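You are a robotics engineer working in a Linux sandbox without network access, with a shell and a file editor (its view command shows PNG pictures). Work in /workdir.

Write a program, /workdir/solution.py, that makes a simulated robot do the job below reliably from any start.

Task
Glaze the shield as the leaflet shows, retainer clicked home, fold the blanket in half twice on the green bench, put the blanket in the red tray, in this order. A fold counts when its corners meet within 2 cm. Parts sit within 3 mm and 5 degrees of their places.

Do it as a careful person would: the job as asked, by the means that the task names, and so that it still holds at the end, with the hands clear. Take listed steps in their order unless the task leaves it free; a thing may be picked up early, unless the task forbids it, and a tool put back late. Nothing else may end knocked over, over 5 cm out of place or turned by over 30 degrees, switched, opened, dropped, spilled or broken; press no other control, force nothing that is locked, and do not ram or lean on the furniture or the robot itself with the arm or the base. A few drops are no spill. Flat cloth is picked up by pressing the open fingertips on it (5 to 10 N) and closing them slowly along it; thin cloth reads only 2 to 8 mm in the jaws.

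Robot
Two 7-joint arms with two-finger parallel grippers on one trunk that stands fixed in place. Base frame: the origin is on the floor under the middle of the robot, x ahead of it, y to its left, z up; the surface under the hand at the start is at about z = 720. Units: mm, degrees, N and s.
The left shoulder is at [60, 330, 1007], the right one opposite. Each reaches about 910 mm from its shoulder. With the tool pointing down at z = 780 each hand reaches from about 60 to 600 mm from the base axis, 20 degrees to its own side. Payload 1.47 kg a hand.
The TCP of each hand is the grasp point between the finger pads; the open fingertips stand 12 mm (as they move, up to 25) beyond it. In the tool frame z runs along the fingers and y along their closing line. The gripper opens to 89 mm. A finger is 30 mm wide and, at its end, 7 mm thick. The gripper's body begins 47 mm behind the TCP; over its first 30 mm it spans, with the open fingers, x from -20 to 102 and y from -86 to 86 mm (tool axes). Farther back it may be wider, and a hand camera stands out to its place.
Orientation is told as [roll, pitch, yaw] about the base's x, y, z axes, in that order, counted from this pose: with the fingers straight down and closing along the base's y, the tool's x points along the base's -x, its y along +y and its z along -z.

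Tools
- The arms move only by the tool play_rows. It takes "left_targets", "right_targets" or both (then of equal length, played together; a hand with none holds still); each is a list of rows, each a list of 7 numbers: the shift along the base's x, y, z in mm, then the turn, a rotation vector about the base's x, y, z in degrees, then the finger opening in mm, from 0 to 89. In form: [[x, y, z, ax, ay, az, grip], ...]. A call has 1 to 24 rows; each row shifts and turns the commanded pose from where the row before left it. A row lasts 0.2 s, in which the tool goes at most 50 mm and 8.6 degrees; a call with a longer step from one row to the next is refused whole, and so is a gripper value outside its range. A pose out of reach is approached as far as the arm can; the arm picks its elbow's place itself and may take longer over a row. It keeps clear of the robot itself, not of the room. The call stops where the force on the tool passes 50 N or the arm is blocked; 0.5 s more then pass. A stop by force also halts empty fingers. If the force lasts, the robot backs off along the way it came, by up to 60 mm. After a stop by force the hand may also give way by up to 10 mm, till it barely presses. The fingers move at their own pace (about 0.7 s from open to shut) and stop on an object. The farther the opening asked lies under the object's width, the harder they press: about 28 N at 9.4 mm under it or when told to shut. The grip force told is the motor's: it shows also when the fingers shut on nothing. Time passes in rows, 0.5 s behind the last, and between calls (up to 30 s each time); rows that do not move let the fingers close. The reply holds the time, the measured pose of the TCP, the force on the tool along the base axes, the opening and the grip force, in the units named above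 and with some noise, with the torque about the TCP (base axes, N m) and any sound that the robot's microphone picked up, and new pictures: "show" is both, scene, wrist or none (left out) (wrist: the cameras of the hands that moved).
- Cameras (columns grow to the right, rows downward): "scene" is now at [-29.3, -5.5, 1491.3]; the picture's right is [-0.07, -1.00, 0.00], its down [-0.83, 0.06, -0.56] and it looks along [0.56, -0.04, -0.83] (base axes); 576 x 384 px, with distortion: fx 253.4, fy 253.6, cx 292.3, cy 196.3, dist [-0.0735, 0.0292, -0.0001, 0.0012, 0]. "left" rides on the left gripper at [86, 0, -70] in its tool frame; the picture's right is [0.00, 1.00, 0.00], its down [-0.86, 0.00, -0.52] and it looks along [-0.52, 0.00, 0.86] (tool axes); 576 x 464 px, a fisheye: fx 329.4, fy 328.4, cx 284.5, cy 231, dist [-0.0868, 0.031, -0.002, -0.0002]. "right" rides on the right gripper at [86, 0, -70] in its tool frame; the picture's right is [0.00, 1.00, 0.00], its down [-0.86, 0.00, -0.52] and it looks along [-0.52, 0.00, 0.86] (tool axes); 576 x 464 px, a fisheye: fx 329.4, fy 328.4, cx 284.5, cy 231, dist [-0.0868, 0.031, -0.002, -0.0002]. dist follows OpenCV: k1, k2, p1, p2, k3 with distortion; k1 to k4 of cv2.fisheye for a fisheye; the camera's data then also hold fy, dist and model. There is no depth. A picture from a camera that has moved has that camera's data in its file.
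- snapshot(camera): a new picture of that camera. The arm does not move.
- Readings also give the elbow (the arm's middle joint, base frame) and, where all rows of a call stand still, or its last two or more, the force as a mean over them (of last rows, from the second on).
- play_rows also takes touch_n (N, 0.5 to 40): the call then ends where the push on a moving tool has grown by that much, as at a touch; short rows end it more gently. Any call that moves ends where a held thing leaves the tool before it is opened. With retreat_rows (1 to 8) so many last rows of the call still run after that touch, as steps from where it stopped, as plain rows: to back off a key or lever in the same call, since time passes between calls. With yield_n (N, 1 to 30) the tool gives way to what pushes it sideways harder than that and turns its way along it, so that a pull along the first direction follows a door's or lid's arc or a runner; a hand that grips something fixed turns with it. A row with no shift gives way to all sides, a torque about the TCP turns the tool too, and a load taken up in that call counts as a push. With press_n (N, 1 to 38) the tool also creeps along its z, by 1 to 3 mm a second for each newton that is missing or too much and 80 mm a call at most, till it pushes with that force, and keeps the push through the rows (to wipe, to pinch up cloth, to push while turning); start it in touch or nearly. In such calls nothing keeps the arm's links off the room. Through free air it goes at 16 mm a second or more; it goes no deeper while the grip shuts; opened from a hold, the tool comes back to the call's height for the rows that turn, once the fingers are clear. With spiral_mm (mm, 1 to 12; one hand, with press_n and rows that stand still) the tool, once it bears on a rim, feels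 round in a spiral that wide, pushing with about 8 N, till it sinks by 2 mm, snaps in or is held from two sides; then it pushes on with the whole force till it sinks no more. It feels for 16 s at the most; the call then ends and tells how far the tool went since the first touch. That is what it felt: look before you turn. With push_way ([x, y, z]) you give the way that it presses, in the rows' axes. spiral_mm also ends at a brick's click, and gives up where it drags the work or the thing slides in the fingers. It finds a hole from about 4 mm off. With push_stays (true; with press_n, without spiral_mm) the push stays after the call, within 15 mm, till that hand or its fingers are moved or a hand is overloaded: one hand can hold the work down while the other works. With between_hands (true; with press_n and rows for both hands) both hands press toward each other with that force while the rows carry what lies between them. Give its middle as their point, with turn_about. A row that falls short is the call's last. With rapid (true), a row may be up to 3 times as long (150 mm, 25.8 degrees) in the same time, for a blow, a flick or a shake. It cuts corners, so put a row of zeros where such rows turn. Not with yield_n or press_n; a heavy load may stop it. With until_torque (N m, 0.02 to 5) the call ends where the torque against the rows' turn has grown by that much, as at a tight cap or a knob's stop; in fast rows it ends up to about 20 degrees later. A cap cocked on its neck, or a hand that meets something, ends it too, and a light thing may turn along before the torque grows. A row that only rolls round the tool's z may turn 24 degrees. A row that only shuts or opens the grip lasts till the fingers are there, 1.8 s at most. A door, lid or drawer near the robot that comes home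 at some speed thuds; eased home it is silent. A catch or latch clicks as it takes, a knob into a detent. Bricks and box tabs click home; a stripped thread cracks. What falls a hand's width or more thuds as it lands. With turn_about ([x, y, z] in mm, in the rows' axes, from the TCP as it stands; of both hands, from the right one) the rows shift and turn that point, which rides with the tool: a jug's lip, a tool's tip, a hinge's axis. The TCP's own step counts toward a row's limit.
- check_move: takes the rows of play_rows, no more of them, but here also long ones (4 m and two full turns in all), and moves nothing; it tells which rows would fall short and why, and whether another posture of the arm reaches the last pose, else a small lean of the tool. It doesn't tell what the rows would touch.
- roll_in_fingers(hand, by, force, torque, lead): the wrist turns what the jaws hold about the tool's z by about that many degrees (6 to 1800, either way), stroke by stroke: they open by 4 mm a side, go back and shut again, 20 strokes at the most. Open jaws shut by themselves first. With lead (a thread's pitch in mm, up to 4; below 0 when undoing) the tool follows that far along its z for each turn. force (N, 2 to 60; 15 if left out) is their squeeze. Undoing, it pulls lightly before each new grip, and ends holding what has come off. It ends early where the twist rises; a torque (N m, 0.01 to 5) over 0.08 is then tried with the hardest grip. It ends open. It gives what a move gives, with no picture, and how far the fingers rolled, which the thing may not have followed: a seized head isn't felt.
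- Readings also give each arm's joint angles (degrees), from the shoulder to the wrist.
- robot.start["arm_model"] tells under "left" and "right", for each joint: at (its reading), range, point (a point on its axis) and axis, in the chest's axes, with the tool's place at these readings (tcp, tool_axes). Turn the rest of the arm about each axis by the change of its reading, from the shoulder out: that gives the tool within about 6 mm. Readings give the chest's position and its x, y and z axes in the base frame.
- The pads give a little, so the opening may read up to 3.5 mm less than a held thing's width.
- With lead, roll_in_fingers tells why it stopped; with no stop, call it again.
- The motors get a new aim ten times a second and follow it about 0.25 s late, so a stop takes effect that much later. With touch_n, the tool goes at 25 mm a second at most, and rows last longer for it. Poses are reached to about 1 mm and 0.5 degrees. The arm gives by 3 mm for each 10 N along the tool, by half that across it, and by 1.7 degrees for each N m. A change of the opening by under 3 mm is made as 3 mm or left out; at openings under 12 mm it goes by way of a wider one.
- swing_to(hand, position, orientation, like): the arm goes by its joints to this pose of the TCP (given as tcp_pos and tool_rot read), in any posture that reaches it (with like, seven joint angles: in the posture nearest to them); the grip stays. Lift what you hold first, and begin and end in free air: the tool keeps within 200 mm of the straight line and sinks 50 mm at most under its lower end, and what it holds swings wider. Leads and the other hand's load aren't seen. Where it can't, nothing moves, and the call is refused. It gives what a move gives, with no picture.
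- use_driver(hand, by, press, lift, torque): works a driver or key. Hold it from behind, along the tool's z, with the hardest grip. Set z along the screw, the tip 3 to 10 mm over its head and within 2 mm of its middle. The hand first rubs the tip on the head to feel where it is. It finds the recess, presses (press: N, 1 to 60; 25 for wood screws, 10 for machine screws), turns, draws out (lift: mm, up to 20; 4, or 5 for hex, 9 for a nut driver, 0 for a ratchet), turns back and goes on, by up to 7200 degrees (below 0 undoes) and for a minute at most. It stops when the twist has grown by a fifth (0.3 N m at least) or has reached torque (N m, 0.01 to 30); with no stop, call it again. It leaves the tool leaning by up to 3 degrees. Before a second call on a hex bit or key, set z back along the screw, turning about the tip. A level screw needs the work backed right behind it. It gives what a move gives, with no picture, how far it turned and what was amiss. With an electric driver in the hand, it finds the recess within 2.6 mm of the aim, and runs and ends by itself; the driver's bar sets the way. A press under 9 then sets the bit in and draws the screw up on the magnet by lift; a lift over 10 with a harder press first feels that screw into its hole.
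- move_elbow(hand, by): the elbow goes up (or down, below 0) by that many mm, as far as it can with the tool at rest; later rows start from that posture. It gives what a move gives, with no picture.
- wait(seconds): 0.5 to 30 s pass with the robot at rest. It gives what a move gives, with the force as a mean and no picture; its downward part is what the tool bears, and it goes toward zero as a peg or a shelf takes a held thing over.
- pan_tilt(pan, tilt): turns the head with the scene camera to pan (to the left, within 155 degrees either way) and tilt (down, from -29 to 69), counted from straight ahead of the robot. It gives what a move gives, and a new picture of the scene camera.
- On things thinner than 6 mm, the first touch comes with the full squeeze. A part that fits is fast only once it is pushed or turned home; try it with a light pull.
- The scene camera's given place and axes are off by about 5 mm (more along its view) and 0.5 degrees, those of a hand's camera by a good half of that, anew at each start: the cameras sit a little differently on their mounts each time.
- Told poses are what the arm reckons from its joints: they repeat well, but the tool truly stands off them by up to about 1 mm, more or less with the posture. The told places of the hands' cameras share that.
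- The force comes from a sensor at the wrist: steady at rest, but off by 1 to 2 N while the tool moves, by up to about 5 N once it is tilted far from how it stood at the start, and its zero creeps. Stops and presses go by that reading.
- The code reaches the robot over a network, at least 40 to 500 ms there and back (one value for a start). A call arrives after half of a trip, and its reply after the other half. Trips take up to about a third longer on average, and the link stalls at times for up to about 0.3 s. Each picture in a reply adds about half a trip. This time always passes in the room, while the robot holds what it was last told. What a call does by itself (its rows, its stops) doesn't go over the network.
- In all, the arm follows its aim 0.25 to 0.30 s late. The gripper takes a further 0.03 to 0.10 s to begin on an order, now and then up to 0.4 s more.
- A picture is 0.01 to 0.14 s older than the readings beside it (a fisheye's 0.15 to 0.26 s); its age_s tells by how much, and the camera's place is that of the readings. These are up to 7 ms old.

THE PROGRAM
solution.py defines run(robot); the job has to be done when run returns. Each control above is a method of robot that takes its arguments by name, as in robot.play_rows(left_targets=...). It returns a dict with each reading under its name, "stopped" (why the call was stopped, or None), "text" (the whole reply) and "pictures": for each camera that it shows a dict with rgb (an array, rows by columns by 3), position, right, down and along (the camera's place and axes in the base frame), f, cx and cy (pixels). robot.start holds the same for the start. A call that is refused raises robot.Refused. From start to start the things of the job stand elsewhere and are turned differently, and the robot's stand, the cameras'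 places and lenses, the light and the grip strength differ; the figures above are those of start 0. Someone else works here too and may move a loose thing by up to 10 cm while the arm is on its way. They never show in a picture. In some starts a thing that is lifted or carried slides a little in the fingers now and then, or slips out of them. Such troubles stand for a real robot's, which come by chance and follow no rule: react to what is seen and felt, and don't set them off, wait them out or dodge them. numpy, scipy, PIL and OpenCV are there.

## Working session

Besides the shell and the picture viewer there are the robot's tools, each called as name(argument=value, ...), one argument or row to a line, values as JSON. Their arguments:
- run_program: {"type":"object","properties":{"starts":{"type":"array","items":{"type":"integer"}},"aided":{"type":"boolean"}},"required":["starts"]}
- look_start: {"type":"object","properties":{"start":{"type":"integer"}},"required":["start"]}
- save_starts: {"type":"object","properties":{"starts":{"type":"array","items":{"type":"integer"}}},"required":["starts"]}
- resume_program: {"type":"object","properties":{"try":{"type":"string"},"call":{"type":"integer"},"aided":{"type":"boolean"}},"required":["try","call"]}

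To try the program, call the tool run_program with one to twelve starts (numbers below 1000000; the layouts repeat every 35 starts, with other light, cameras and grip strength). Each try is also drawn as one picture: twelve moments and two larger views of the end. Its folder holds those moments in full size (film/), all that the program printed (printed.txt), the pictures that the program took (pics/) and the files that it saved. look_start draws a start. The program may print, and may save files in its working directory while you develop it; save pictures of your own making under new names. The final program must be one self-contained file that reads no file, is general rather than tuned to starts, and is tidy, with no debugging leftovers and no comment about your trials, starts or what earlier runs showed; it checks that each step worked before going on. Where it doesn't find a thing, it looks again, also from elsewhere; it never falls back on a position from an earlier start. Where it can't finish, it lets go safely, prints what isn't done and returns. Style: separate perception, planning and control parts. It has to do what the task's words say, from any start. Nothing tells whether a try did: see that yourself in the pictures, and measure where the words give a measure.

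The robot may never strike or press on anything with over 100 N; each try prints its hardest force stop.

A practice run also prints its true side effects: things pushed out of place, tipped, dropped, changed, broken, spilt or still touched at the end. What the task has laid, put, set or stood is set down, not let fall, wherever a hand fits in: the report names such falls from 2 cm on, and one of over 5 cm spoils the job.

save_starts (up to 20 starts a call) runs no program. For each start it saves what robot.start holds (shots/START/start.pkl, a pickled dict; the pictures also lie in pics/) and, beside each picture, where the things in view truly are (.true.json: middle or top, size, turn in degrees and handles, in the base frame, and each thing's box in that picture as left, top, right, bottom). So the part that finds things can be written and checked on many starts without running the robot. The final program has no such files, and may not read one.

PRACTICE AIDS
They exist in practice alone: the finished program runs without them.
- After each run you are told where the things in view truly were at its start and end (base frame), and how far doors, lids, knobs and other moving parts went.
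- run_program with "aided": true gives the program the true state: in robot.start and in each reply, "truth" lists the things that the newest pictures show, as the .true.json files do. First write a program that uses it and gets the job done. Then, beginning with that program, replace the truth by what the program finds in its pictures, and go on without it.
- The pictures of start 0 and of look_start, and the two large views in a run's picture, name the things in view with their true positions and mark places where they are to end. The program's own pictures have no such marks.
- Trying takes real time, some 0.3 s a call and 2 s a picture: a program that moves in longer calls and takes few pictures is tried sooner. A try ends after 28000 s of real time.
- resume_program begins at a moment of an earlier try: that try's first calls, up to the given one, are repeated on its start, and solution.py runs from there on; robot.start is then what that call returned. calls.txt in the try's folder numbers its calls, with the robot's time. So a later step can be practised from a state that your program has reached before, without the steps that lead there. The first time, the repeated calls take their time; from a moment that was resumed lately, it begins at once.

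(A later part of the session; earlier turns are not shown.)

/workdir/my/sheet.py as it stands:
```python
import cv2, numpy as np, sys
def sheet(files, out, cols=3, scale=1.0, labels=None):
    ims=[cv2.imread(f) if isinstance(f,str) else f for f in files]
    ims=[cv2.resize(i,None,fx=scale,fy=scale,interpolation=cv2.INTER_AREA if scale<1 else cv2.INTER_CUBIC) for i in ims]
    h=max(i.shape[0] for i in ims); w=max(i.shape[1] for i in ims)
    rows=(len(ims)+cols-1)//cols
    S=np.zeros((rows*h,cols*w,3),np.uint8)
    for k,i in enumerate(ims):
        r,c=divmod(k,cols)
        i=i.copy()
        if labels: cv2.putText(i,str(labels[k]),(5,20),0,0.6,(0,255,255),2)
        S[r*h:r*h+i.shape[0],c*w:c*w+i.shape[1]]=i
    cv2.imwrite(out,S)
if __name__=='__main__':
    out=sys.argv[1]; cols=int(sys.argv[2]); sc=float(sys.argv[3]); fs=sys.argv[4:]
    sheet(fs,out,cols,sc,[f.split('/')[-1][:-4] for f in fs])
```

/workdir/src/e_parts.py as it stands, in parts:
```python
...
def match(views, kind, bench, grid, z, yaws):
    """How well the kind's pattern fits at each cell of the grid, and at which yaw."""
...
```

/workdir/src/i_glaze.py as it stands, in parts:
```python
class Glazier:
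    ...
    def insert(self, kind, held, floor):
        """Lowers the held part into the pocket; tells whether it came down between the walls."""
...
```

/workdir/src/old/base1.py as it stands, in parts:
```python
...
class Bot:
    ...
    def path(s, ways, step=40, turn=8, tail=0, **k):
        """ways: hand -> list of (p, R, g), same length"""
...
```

View /workdir/my/a.png

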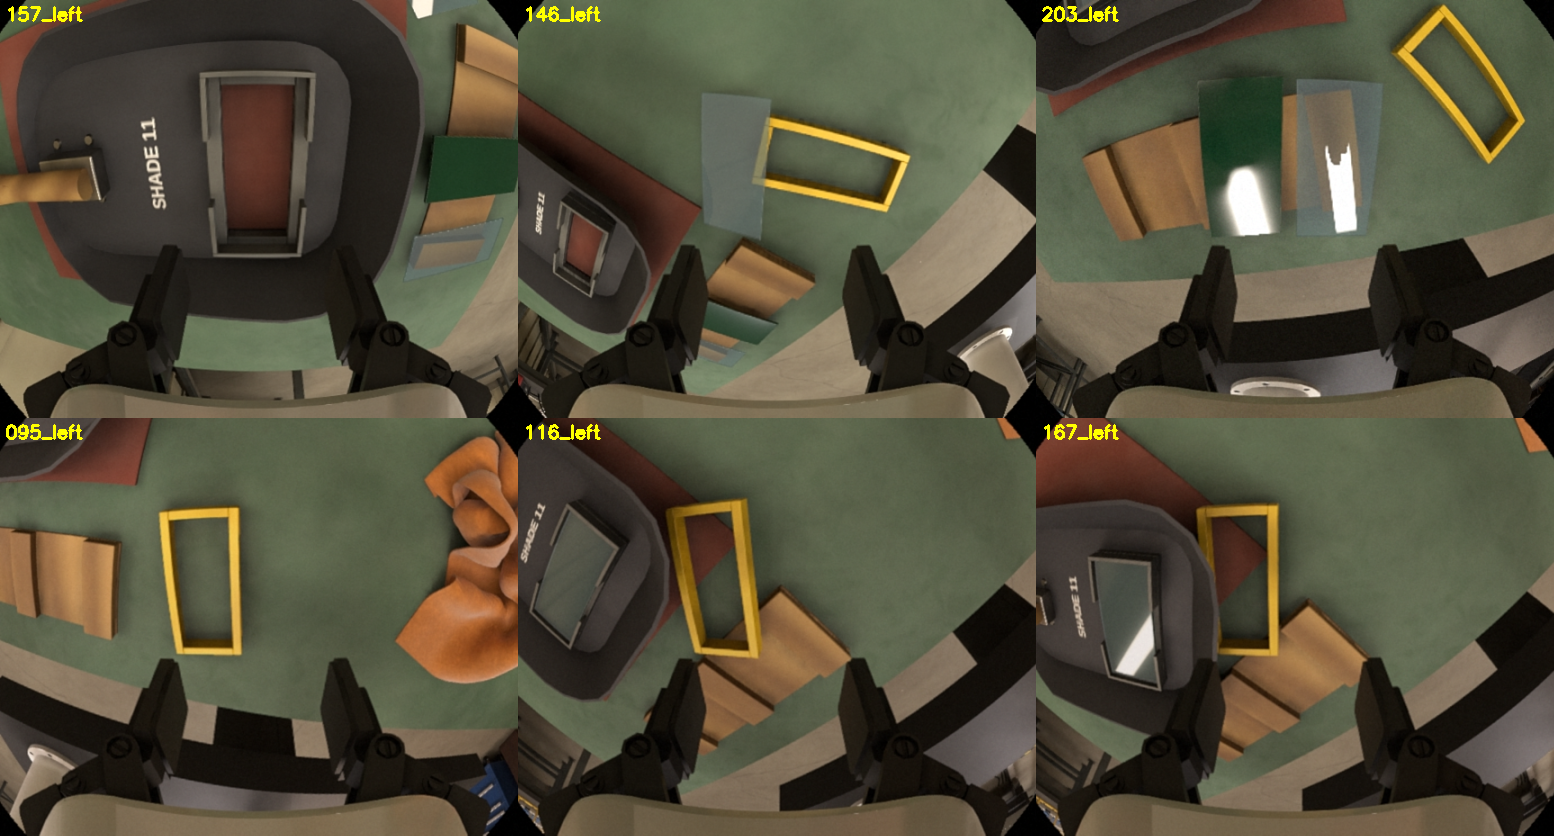

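```bash
cd /workdir/runs; for s in 0 1 2 3; do echo == $s; cut -c1-200 010_start$s/log.txt | grep -v "^## hold\|^  \|CRASH\|^S " | sed 's/np.float64//g; s/stopped in row//; s/the force on the tool changed by.*\[/[/'; done
```

```text
== 0
layout Layout(front=(285.01636538390574), left=(198.44955223793357), right=(-284.5504477620664), tray=array([ 574.1, -427.6]))
## survey call 15 t 31.80 w 58 [[621, -40, 721], [708, -153, 722], [467, -163, 721], [516, -3, 721]] [142, 241, 167, 111, 197, 243] None
pinch left [539.5 -24.8 743.1] [0. 0.] 2.90
pinch right [ 473.5 -151.5  743.1] [0. 0.] 2.90
together None [2.9, 2.9]
together  12 (right hand): [2.9, 2.9]
stretched 384.19 [ 0.3 -2.4 -0.5] [ 0.1  3.  -0.2]
together None [2.9, 2.9]
together None [2.9, 2.9]
## survey call 37 t 98.40 w 833 [[536, -159, 726], [597, -228, 721], [377, -23, 721], [614, 118, 725]] [92, 300, 275, 287, 209, 346] None
pinch right [406.7 -31.  743.1] [0. 0.] 2.60
pinch left [585.6  88.9 743.1] [0. 0.] 2.90
together None [2.6, 2.6]
together  6 (left hand): [2.6, 2.6]
stretched 224.93 [ 0.3  0.3 -0.5] [0.3 0.2 0.3]
together None [2.6, 2.6]
together None [2.6, 2.6]
## survey call 58 t 158.10 w 1222 [[298, 66, 721], [291, -151, 721], [619, -177, 723], [663, 132, 741]] [217, 329, 312, 370, 402, 467] None
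<run_path>.Trouble: time

== 1
layout Layout(front=(339.79999999999995), left=(203.5), right=(-282.5), tray=array([ 627.8, -426.5]))
## survey call 15 t 27.80 w 49 [[569, -10, 721], [670, -113, 721], [469, -205, 721], [435, -8, 722]] [144, 221, 199, 134, 219, 257] None
pinch right [ 511.4 -219.5  743.1] [0. 0.] 2.00
pinch left [433.6  99.1 743.1] [0. 0.] 6.40
together None [3.6, 2.4]
together  11 (left hand): [3.6, 2.4]
stretched 425.43 [ 0.3 -2.6 -0.2] [-0.3  2.4 -0.1]
together None [3.6, 2.4]
together None [3.6, 2.4]
## survey call 37 t 90.30 w 828 [[697, 221, 729], [525, 34, 721], [657, -232, 727], [502, -98, 723]] [254, 296, 204, 373, 454, 133] None
pinch right [534.4 -93.9 743.1] [0. 0.] 2.40
pinch left [531.4  81.1 743.1] [0. 0.] 2.40
together None [2.4, 2.4]
together  13 (right hand): [2.4, 2.4]
stretched 406.75 [ 0.2 -3.2 -0.3] [-0.3  2.3  0. ]
together None [2.4, 2.4]
together None [2.4, 2.4]
## survey call 58 t 149.40 w 1336 [[503, 45, 726], [584, 177, 729], [449, -77, 721], [707, -203, 721]] [154, 287, 287, 321, 133, 399] None
<run_path>.Trouble: time

== 2
layout Layout(front=(332.49999999999994), left=(302.5), right=(-183.5), tray=array([ 625., -332.]))
## survey call 15 t 27.20 w 54 [[651, 53, 721], [747, -46, 721], [519, -109, 721], [543, 121, 722]] [137, 236, 231, 127, 208, 263] None
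pinch left [540.3  89.6 743.1] [0. 0.] 2.90
pinch right [494.3 -83.6 743.1] [0. 0.] 3.60
together None [2.9, 3.6]
together  8 (left hand): [2.9, 3.6]
stretched 378.59 [-0.2 -1.6 -0.6] [-0.1  1.9 -0.1]
together None [2.9, 3.6]
together None [2.9, 3.6]
## survey call 37 t 83.20 w 692 [[683, -52, 721], [731, -110, 721], [421, 55, 721], [703, 227, 721]] [75, 351, 330, 279, 283, 338] None
pinch right [453.2  52.3 743.1] [0. 0.] 1.20
pinch left [629.7 197.1 743.1] [0. 0.] 2.40
together None [2.4, 1.2]
together  7 (right hand): [2.4, 0.7]
## survey call 60 t 131.80 w 1064 [[514, 140, 721], [630, 83, 721], [535, 60, 748], [616, 204, 729]] [129, 97, 165, 120, 82, 121] None
<run_path>.Trouble: time

== 3
layout Layout(front=(281.49999999999994), left=(293.5), right=(-186.5), tray=array([ 568. , -336.5]))
## survey call 15 t 28.50 w 49 [[601, 52, 721], [700, -44, 724], [485, -77, 721], [461, 114, 721]] [137, 217, 192, 153, 173, 286] None
pinch left [476.1  83.8 743.1] [0. 0.] 2.40
pinch right [576.5 -69.5 743.1] [0. 0.] 3.20
together None [2.4, 3.2]
together  9 (right hand): [2.4, 3.2]
stretched 391.47 [-0.1 -2.8 -0.2] [ 0.1  2.8 -0.5]
together None [2.4, 3.2]
together None [2.4, 3.2]
## survey call 37 t 81.80 w 617 [[420, 77, 721], [643, -96, 721], [469, -28, 721], [601, 260, 724]] [282, 186, 316, 257, 115, 358] None
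pinch left [454.6  65.7 743.1] [0. 0.] 0.00
pinch left [458.4  64.2 743.1] [0. 0.] 0.00
pinch left [461.1  64.1 743.1] [0. 0.] 2.00
pinch right [526.6 -61.2 743.1] [0. 0.] 2.40
together None [2.0, 2.4]
together  7 (right hand): [2.0, 2.4]
stretched 346.55 [-0.4 -1.9 -0.3] [ 0.4  1.6 -1.4]
together None [2.0, 2.4]
together None [2.0, 2.4]
## survey call 73 t 164.10 w 1286 [[598, 212, 730], [618, -123, 766], [621, -58, 740], [430, -4, 732]] [335, 65, 198, 273, 270, 222] None
<run_path>.Trouble: time
```

```bash
cd /workdir; python3 - <<'EOF'
import glob,sys; sys.path.insert(0,'my')
from sheet import sheet
fs=[];lb=[]
for s in (0,1,2,3,4,6,8):
    f=sorted(glob.glob(f'runs/010_start{s}/o/*.png')); print(s,len(f))
    fs+=f; lb+=[f'{s}:{x[-7:-4]}' for x in f]
sheet(fs,'my/a.png',5,0.75,lb)
EOF
```

```text
0 3
1 3
2 3
3 3
4 3
6 3
8 3
```

View /workdir/my/a.png

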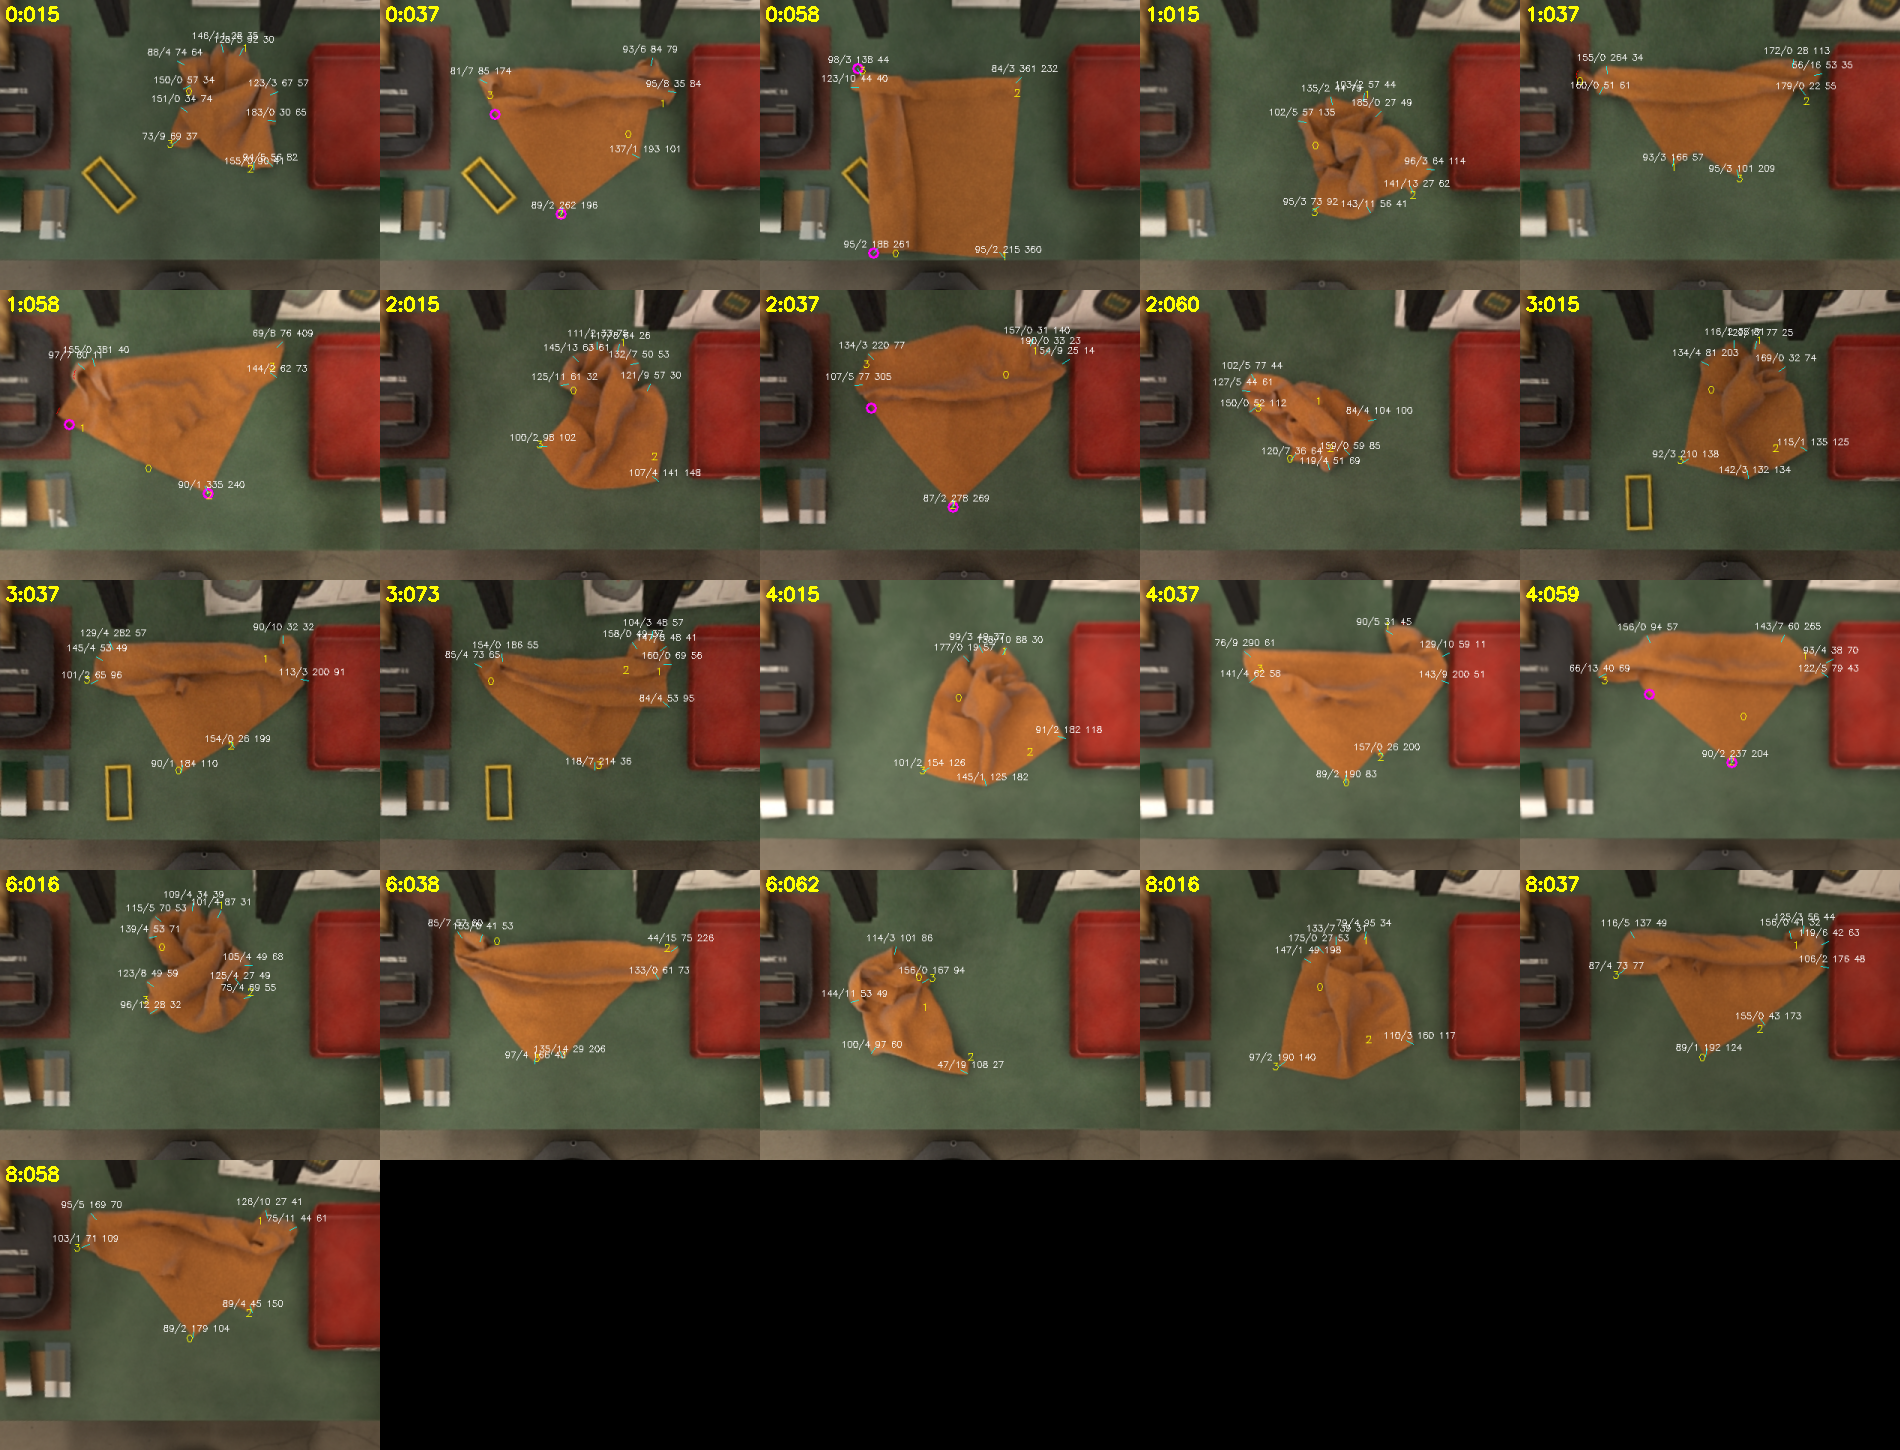

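```bash
cd /workdir/runs; python3 - <<'EOF'
import re
L=open('010_start0/calls.log').read().split('#')[1:]
pt=0
for b in L[14:58]:
    l=b.split('\n'); m=re.match(r'(\d+) (\w+) (\{.*\}) t=([\d.]+) w=(\d+)\(\+(\d+)\)',l[0]); t=float(m[4])
    ps=' '.join(x.strip()[:40].split(' r[')[0] for x in l[1:3] if x.strip()[:2] in('l ','r '))
    print(m[1],m[3][:30],'dt %.1f'%(t-pt),'w',m[6],ps); pt=t
EOF
for s in 4 6 8; do echo == $s; cut -c1-200 010_start$s/log.txt | grep -v "^## hold\|^  \|CRASH\|^S \|layout" | sed 's/np.float64//g; s/stopped in row//; s/the force on the tool changed by.*\[/[/'; done
```

```text
15 {'show': 'wrist'} dt 31.8 w 5 r n=2 p[381.3, -42.5, 1199.4]
16 {'rapid': True} dt 3.2 w 4 r n=6 p[395.1, -382.9, 949.6]
17 {'rapid': True, 'show': 'wrist dt 2.4 w 7 l n=8 p[542.8, 8.4, 870.6]
18 {} dt 1.8 w 14 l n=4 p[539.1, -24.8, 758.7]
19 {'touch_n': 3} dt 1.8 w 16 l n=5 p[538.9, -25.1, 747.2]
20 {'press_n': 7} dt 9.5 w 100 l n=9 p[540.8, -26.0, 747.7]
21 {} dt 1.8 w 27 l n=2 p[539.8, -24.7, 770.6]
22 {} dt 5.0 w 95 l n=21 p[474.8, 146.5, 884.9]
23 {'rapid': True, 'show': 'wrist dt 3.1 w 38 r n=7 p[474.5, -142.6, 959.7]
24 {'rapid': True, 'show': 'wrist dt 2.5 w 19 r n=7 p[454.3, -187.9, 870.6]
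25 {} dt 2.0 w 18 r n=5 p[473.7, -150.7, 758.6]
26 {'touch_n': 3} dt 1.7 w 19 r n=5 p[474.8, -151.5, 748.0]
27 {'press_n': 7} dt 8.8 w 131 r n=9 p[475.3, -150.9, 748.3]
28 {} dt 1.3 w 18 r n=2 p[473.6, -152.0, 772.5]
29 {} dt 3.0 w 72 l n=11 p[414.6, 113.7, 1131.2] r n=11 p[414.8, -199.8, 1131.7]
30 {'touch_n': 3} dt 3.3 w 32 l n=14 p[414.9, 161.5, 1131.7] r n=14 p[415.0, -247.2, 1130.8]
31 {} dt 4.5 w 92 l n=18 p[585.1, 158.0, 861.0] r n=18 p[585.0, -244.4, 861.7]
32 {} dt 1.7 w 27 l n=4 p[633.2, 150.7, 761.7] r n=4 p[633.2, -236.1, 761.0]
33 {} dt 2.3 w 26 l n=4 p[633.2, 151.2, 761.4] r n=4 p[633.4, -236.9, 761.5]
34 {} dt 1.6 w 8 l n=3 p[633.2, 146.7, 875.1] r n=3 p[632.9, -233.3, 875.0]
35 {'rapid': True} dt 1.8 w 2 l n=4 p[394.7, 297.5, 948.6]
36 {'rapid': True} dt 2.2 w 5 r n=7 p[380.8, -43.9, 1199.3]
37 {'show': 'wrist'} dt 1.3 w 4 r n=2 p[381.1, -43.8, 1199.2]
38 {'rapid': True, 'show': 'wrist dt 2.9 w 7 r n=9 p[377.8, -57.7, 870.3]
39 {} dt 1.9 w 3 r n=4 p[407.1, -31.0, 759.2]
40 {'touch_n': 3} dt 1.8 w 8 r n=5 p[407.3, -30.6, 745.3]
41 {'press_n': 7} dt 9.0 w 77 r n=9 p[407.8, -29.7, 746.2]
42 {} dt 1.3 w 14 r n=2 p[406.4, -31.1, 770.0]
43 {} dt 1.5 w 19 r n=2 p[412.0, -27.2, 774.4]
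44 {'rapid': True, 'show': 'wrist dt 2.2 w 15 l n=7 p[608.6, 114.0, 869.5]
45 {} dt 1.9 w 10 l n=4 p[586.2, 89.0, 759.0]
46 {'touch_n': 3} dt 1.9 w 12 l n=5 p[585.3, 88.4, 745.2]
47 {'press_n': 7} dt 8.8 w 70 l n=9 p[586.9, 87.7, 746.1]
48 {} dt 1.3 w 10 l n=2 p[585.3, 89.0, 769.2]
49 {} dt 3.2 w 36 l n=11 p[414.5, 66.0, 1131.1] r n=11 p[415.0, -152.1, 1131.4]
50 {'touch_n': 3} dt 1.9 w 14 l n=7 p[415.8, 81.5, 1130.8] r n=7 p[414.8, -167.7, 1130.9]
51 {} dt 5.3 w 43 l n=18 p[584.0, 78.5, 862.0] r n=18 p[584.8, -164.8, 861.1]
52 {} dt 1.8 w 18 l n=4 p[632.4, 70.7, 760.6] r n=4 p[633.4, -157.0, 760.7]
53 {} dt 3.1 w 16 l n=4 p[633.1, 70.5, 761.5] r n=4 p[632.9, -156.7, 762.2]
54 {} dt 1.6 w 4 l n=3 p[633.5, 66.9, 874.7] r n=3 p[633.3, -152.6, 874.2]
55 {'hand': 'left'} dt 2.4 w 3 l n=0 p[394.9, 297.0, 950.5]
56 {'rapid': True} dt 1.0 w 2 l n=1 p[395.1, 296.6, 950.3]
57 {'rapid': True} dt 2.9 w 3 r n=6 p[381.3, -42.7, 1198.9]
58 {'show': 'wrist'} dt 2.0 w 5 r n=2 p[381.2, -42.6, 1199.0]
== 4
## survey call 15 t 25.90 w 52 [[566, 42, 721], [659, -49, 726], [458, -101, 721], [420, 114, 722]] [130, 207, 218, 162, 179, 289] None
pinch left [437.   86.6 743.1] [0. 0.] 2.90
pinch right [538.9 -51.9 743.1] [0. 0.] 3.20
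together None [2.9, 2.9]
together  10 (left hand): [2.9, 2.9]
stretched 366.60 [-0.5 -1.9 -0.2] [ 0.4  2.3 -0.5]
together None [2.9, 2.9]
together None [2.9, 3.2]
## survey call 37 t 84.20 w 682 [[397, 27, 721], [710, -55, 721], [447, -42, 721], [624, 200, 724]] [323, 263, 299, 285, 85, 269] None
pinch left [635.3 208.4 743.1] [0. 0.] 2.50
pinch right [512.1 -73.3 743.1] [0. 0.] 3.20
together None [2.5, 3.2]
together  11 (right hand): [2.5, 3.2]
stretched 402.67 [-0.4 -2.  -0.2] [0.3 2.2 0. ]
together None [2.5, 3.2]
together None [2.5, 3.2]
## survey call 59 t 142.20 w 1205 [[528, -8, 721], [650, -131, 740], [438, 17, 721], [600, 270, 721]] [173, 258, 300, 287, 93, 404] None
<run_path>.Trouble: time

== 6
## survey call 16 t 30.10 w 62 [[641, 69, 721], [724, -49, 721], [550, -108, 721], [536, 102, 721]] [144, 183, 210, 110, 199, 241] None
pinch right [540.9 -80.5 743.1] [0. 0.] 1.90
pinch left [529.1 128.5 743.1] [0. 0.] 2.40
together None [2.4, 1.6]
together None [2.4, 1.6]
stretched 434.33 [-0.5  0.2  0.3] [-0.5  0.7  0. ]
together None [2.4, 1.6]
together None [2.4, 1.6]
## survey call 38 t 86.20 w 653 [[653, 160, 721], [426, 25, 721], [639, -181, 721], [418, 80, 727]] [264, 296, 341, 248, 341, 55] None
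pinch right [ 617.2 -170.4  743.1] [0. 0.] 6.50
pinch left [504.5 164.8 743.1] [0. 0.] 2.70
together None [2.7, 6.5]
together  9 (left hand): [2.7, 0.0]
## survey call 62 t 151.10 w 1343 [[580, 75, 742], [521, 64, 721], [421, -28, 721], [579, 49, 721]] [60, 135, 175, 26, 189, 59] None
<run_path>.Trouble: time

== 8
## survey call 16 t 28.80 w 54 [[675, 23, 721], [769, -68, 725], [571, -74, 721], [516, 112, 721]] [130, 198, 193, 182, 142, 310] None
pinch left [538.2  82.2 743.1] [0. 0.] 2.40
pinch right [ 678.6 -115.9  743.1] [0. 0.] 3.10
together None [2.4, 3.1]
together  11 (right hand): [2.4, 3.1]
stretched 396.94 [-0.4 -2.3 -0.1] [ 0.1  1.9 -0.3]
together None [2.4, 3.1]
together None [2.4, 3.1]
## survey call 37 t 76.60 w 536 [[534, 19, 721], [759, -169, 721], [592, -97, 723], [700, 191, 722]] [293, 181, 307, 239, 129, 364] None
pinch left [726.5 167.3 743.1] [0. 0.] 2.40
pinch right [659.3 -86.5 743.1] [0. 0.] 6.50
together None [2.4, 6.5]
together  12 (right hand): [2.4, 6.5]
stretched 368.38 [-0.3 -2.4  0.1] [ 0.3  1.9 -0.6]
together None [2.4, 6.5]
together None [2.4, 6.5]
## survey call 58 t 125.10 w 1055 [[552, 3, 721], [788, -138, 751], [603, -115, 721], [734, 229, 721]] [274, 186, 368, 290, 128, 370] None
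<run_path>.Trouble: time
```

```bash
cd /workdir; python3 - <<'EOF'
import sys; sys.path.insert(0,'my')
from vt import *
a=cv2.imread('runs/010_start104/v/095_left.png')[60:300,0:240]; b=cv2.imread('runs/010_start105/v/203_left.png')[60:300,20:420]; c=cv2.imread('runs/010_start104/v/116_left.png')[170:410,150:420]
d=cv2.imread('runs/010_start103/v/146_left.png')[224:464,130:430]
fs=sorted(glob.glob('runs/010_start105/film/*')); print(fs[-3:])
sheet([cv2.resize(x,None,fx=2,fy=2,interpolation=cv2.INTER_CUBIC) for x in (a,b,c,d)],'my/a.png',2)
EOF
grep -h "cover lens\|filter lens" /dev/null; for s in 2 5 6 7 8 9 10 11; do echo == $s; grep -i "slip\|lost\|measured" runs/009_start$s/log.txt | cut -c1-110 | head -8; done 2>/dev/null | head -70
```

```text
['runs/010_start105/film/09_283s.png', 'runs/010_start105/film/10_349s.png', 'runs/010_start105/film/11_416s.png']
== 2
measured cover (array([440.8, 327.8, 733.5]), -0.4, 0.4) 0.95
measured filter (array([443.5, 402.3, 734.5]), 4.1, 0.4) 0.72
OUTCOME 1 filter lost
measured filter (array([443.5, 403.2, 734.6]), 6.6, 0.5) 0.76
OUTCOME 1 filter lost
measured filter (array([596.9, 435.8, 743.5]), 133.0, 8.7) 0.52
measured filter (array([596.8, 435.9, 743.3]), 133.0, 10.0) 0.58
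measured filter (array([600.6, 437.3, 743.6]), 126.5, 10.5) 0.47
== 5
measured cover (array([378.9, 388.6, 732. ]), 7.6, 0.3) 0.99
measured filter (array([388.8, 299.7, 733. ]), 176.7, 1.2) 0.68
measured cover (array([621.3, 290.7, 731.1]), 92.9, 8.5) 0.34
measured cover (array([388.9, 226.3, 731.2]), 0.8, 0.3) 0.84
measured retainer (array([559. , 155.6, 726.8]), 0.3, 1.3) 1.00
== 6
measured cover (array([376.5, 445.6, 733.3]), 8.8, 0.4) 0.98
OUTCOME 0 cover lost
measured cover (array([415.3, 437. , 733.4]), 167.3, 0.6) 0.98
measured filter (array([384. , 350.7, 730.7]), 5.6, 5.7) 0.51
measured filter (array([383. , 350.8, 730.8]), 5.0, 7.0) 0.47
measured filter (array([389.8, 350.7, 734.5]), 7.1, 0.3) 0.59
measured cover (array([519.8, 345.8, 729.6]), 87.5, 41.8) 0.33
measured cover (array([385.5, 269.8, 734.4]), 0.1, 0.2) 0.99
== 7
measured cover (array([437.7, 396. , 733.5]), 175.7, 1.0) 0.99
measured filter (array([426.2, 313.2, 733.4]), 1.3, 0.5) 0.69
measured cover (array([435.6, 220.7, 733.4]), 0.4, 1.0) 0.94
measured retainer (array([428. , 127.3, 727.5]), 144.2, 1.5) 0.97
measured cover (array([600.3, 311.8, 743.4]), 91.7, 8.8) 0.72
measured cover (array([436. , 220.7, 733.6]), 0.5, 0.5) 0.97
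measured retainer (array([427.4, 127.9, 724.8]), 144.5, 1.0) 0.93
== 8
measured cover (array([488.3, 443.2, 733.7]), -0.3, 1.1) 1.00
measured filter (array([487.6, 348.1, 734.5]), 3.1, 0.7) 0.71
measured cover (array([484.9, 270.3, 733.1]), -0.1, 0.0) 0.99
measured cover (array([485.2, 280.2, 733.7]), -0.4, 0.6) 0.98
measured cover (array([486.6, 273.2, 732.7]), -0.9, 0.7) 0.99
measured retainer (array([494.2, 165.6, 726.2]), 3.5, 1.5) 0.99
== 9
measured cover (array([477.2, 445.2, 734.2]), -0.2, 0.6) 1.00
measured cover (array([477.7, 431.8, 733.9]), -0.4, 1.0) 1.00
measured cover (array([477.8, 425.9, 733.3]), -0.3, 21.2) 1.00
measured cover (array([477.6, 434.6, 732.8]), -0.0, 0.7) 1.00
measured filter (array([482.6, 363.3, 733.5]), 2.6, 0.5) 0.72
measured cover (array([476.4, 271.4, 731.3]), 177.1, 0.8) 0.89
measured retainer (array([494.7, 159.4, 727.1]), 172.2, 1.7) 1.00
== 10
measured cover (array([378.9, 318.7, 732.3]), 166.7, 0.7) 0.95
measured filter (array([391.8, 407.4, 731.9]), 4.1, 0.8) 0.73
OUTCOME 1 filter lost
measured filter (array([428.4, 400.2, 751.9]), 159.4, 18.4) 0.74
measured filter (array([392.3, 407.5, 733.2]), 3.8, 0.7) 0.81
measured cover (array([380.4, 490.4, 732.5]), 13.5, 1.0) 0.98
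measured retainer (array([427.6, 229.3, 727.2]), -1.1, 1.3) 1.00
== 11
measured cover (array([480.6, 383.1, 733.3]), 175.2, 1.4) 0.99
OUTCOME 0 cover lost
measured cover (array([647.9, 337.7, 746.1]), 95.9, 0.9) 0.86
measured cover (array([480.5, 383.3, 732. ]), 175.5, 0.9) 0.99
OUTCOME 0 cover lost
measured cover (array([649.8, 315.1, 743.7]), 113.9, 0.6) 0.91
measured cover (array([654. , 315.4, 745.8]), 113.4, 0.6) 0.89
measured cover (array([659.1, 316.5, 746.4]), 113.2, 0.5) 0.90
```

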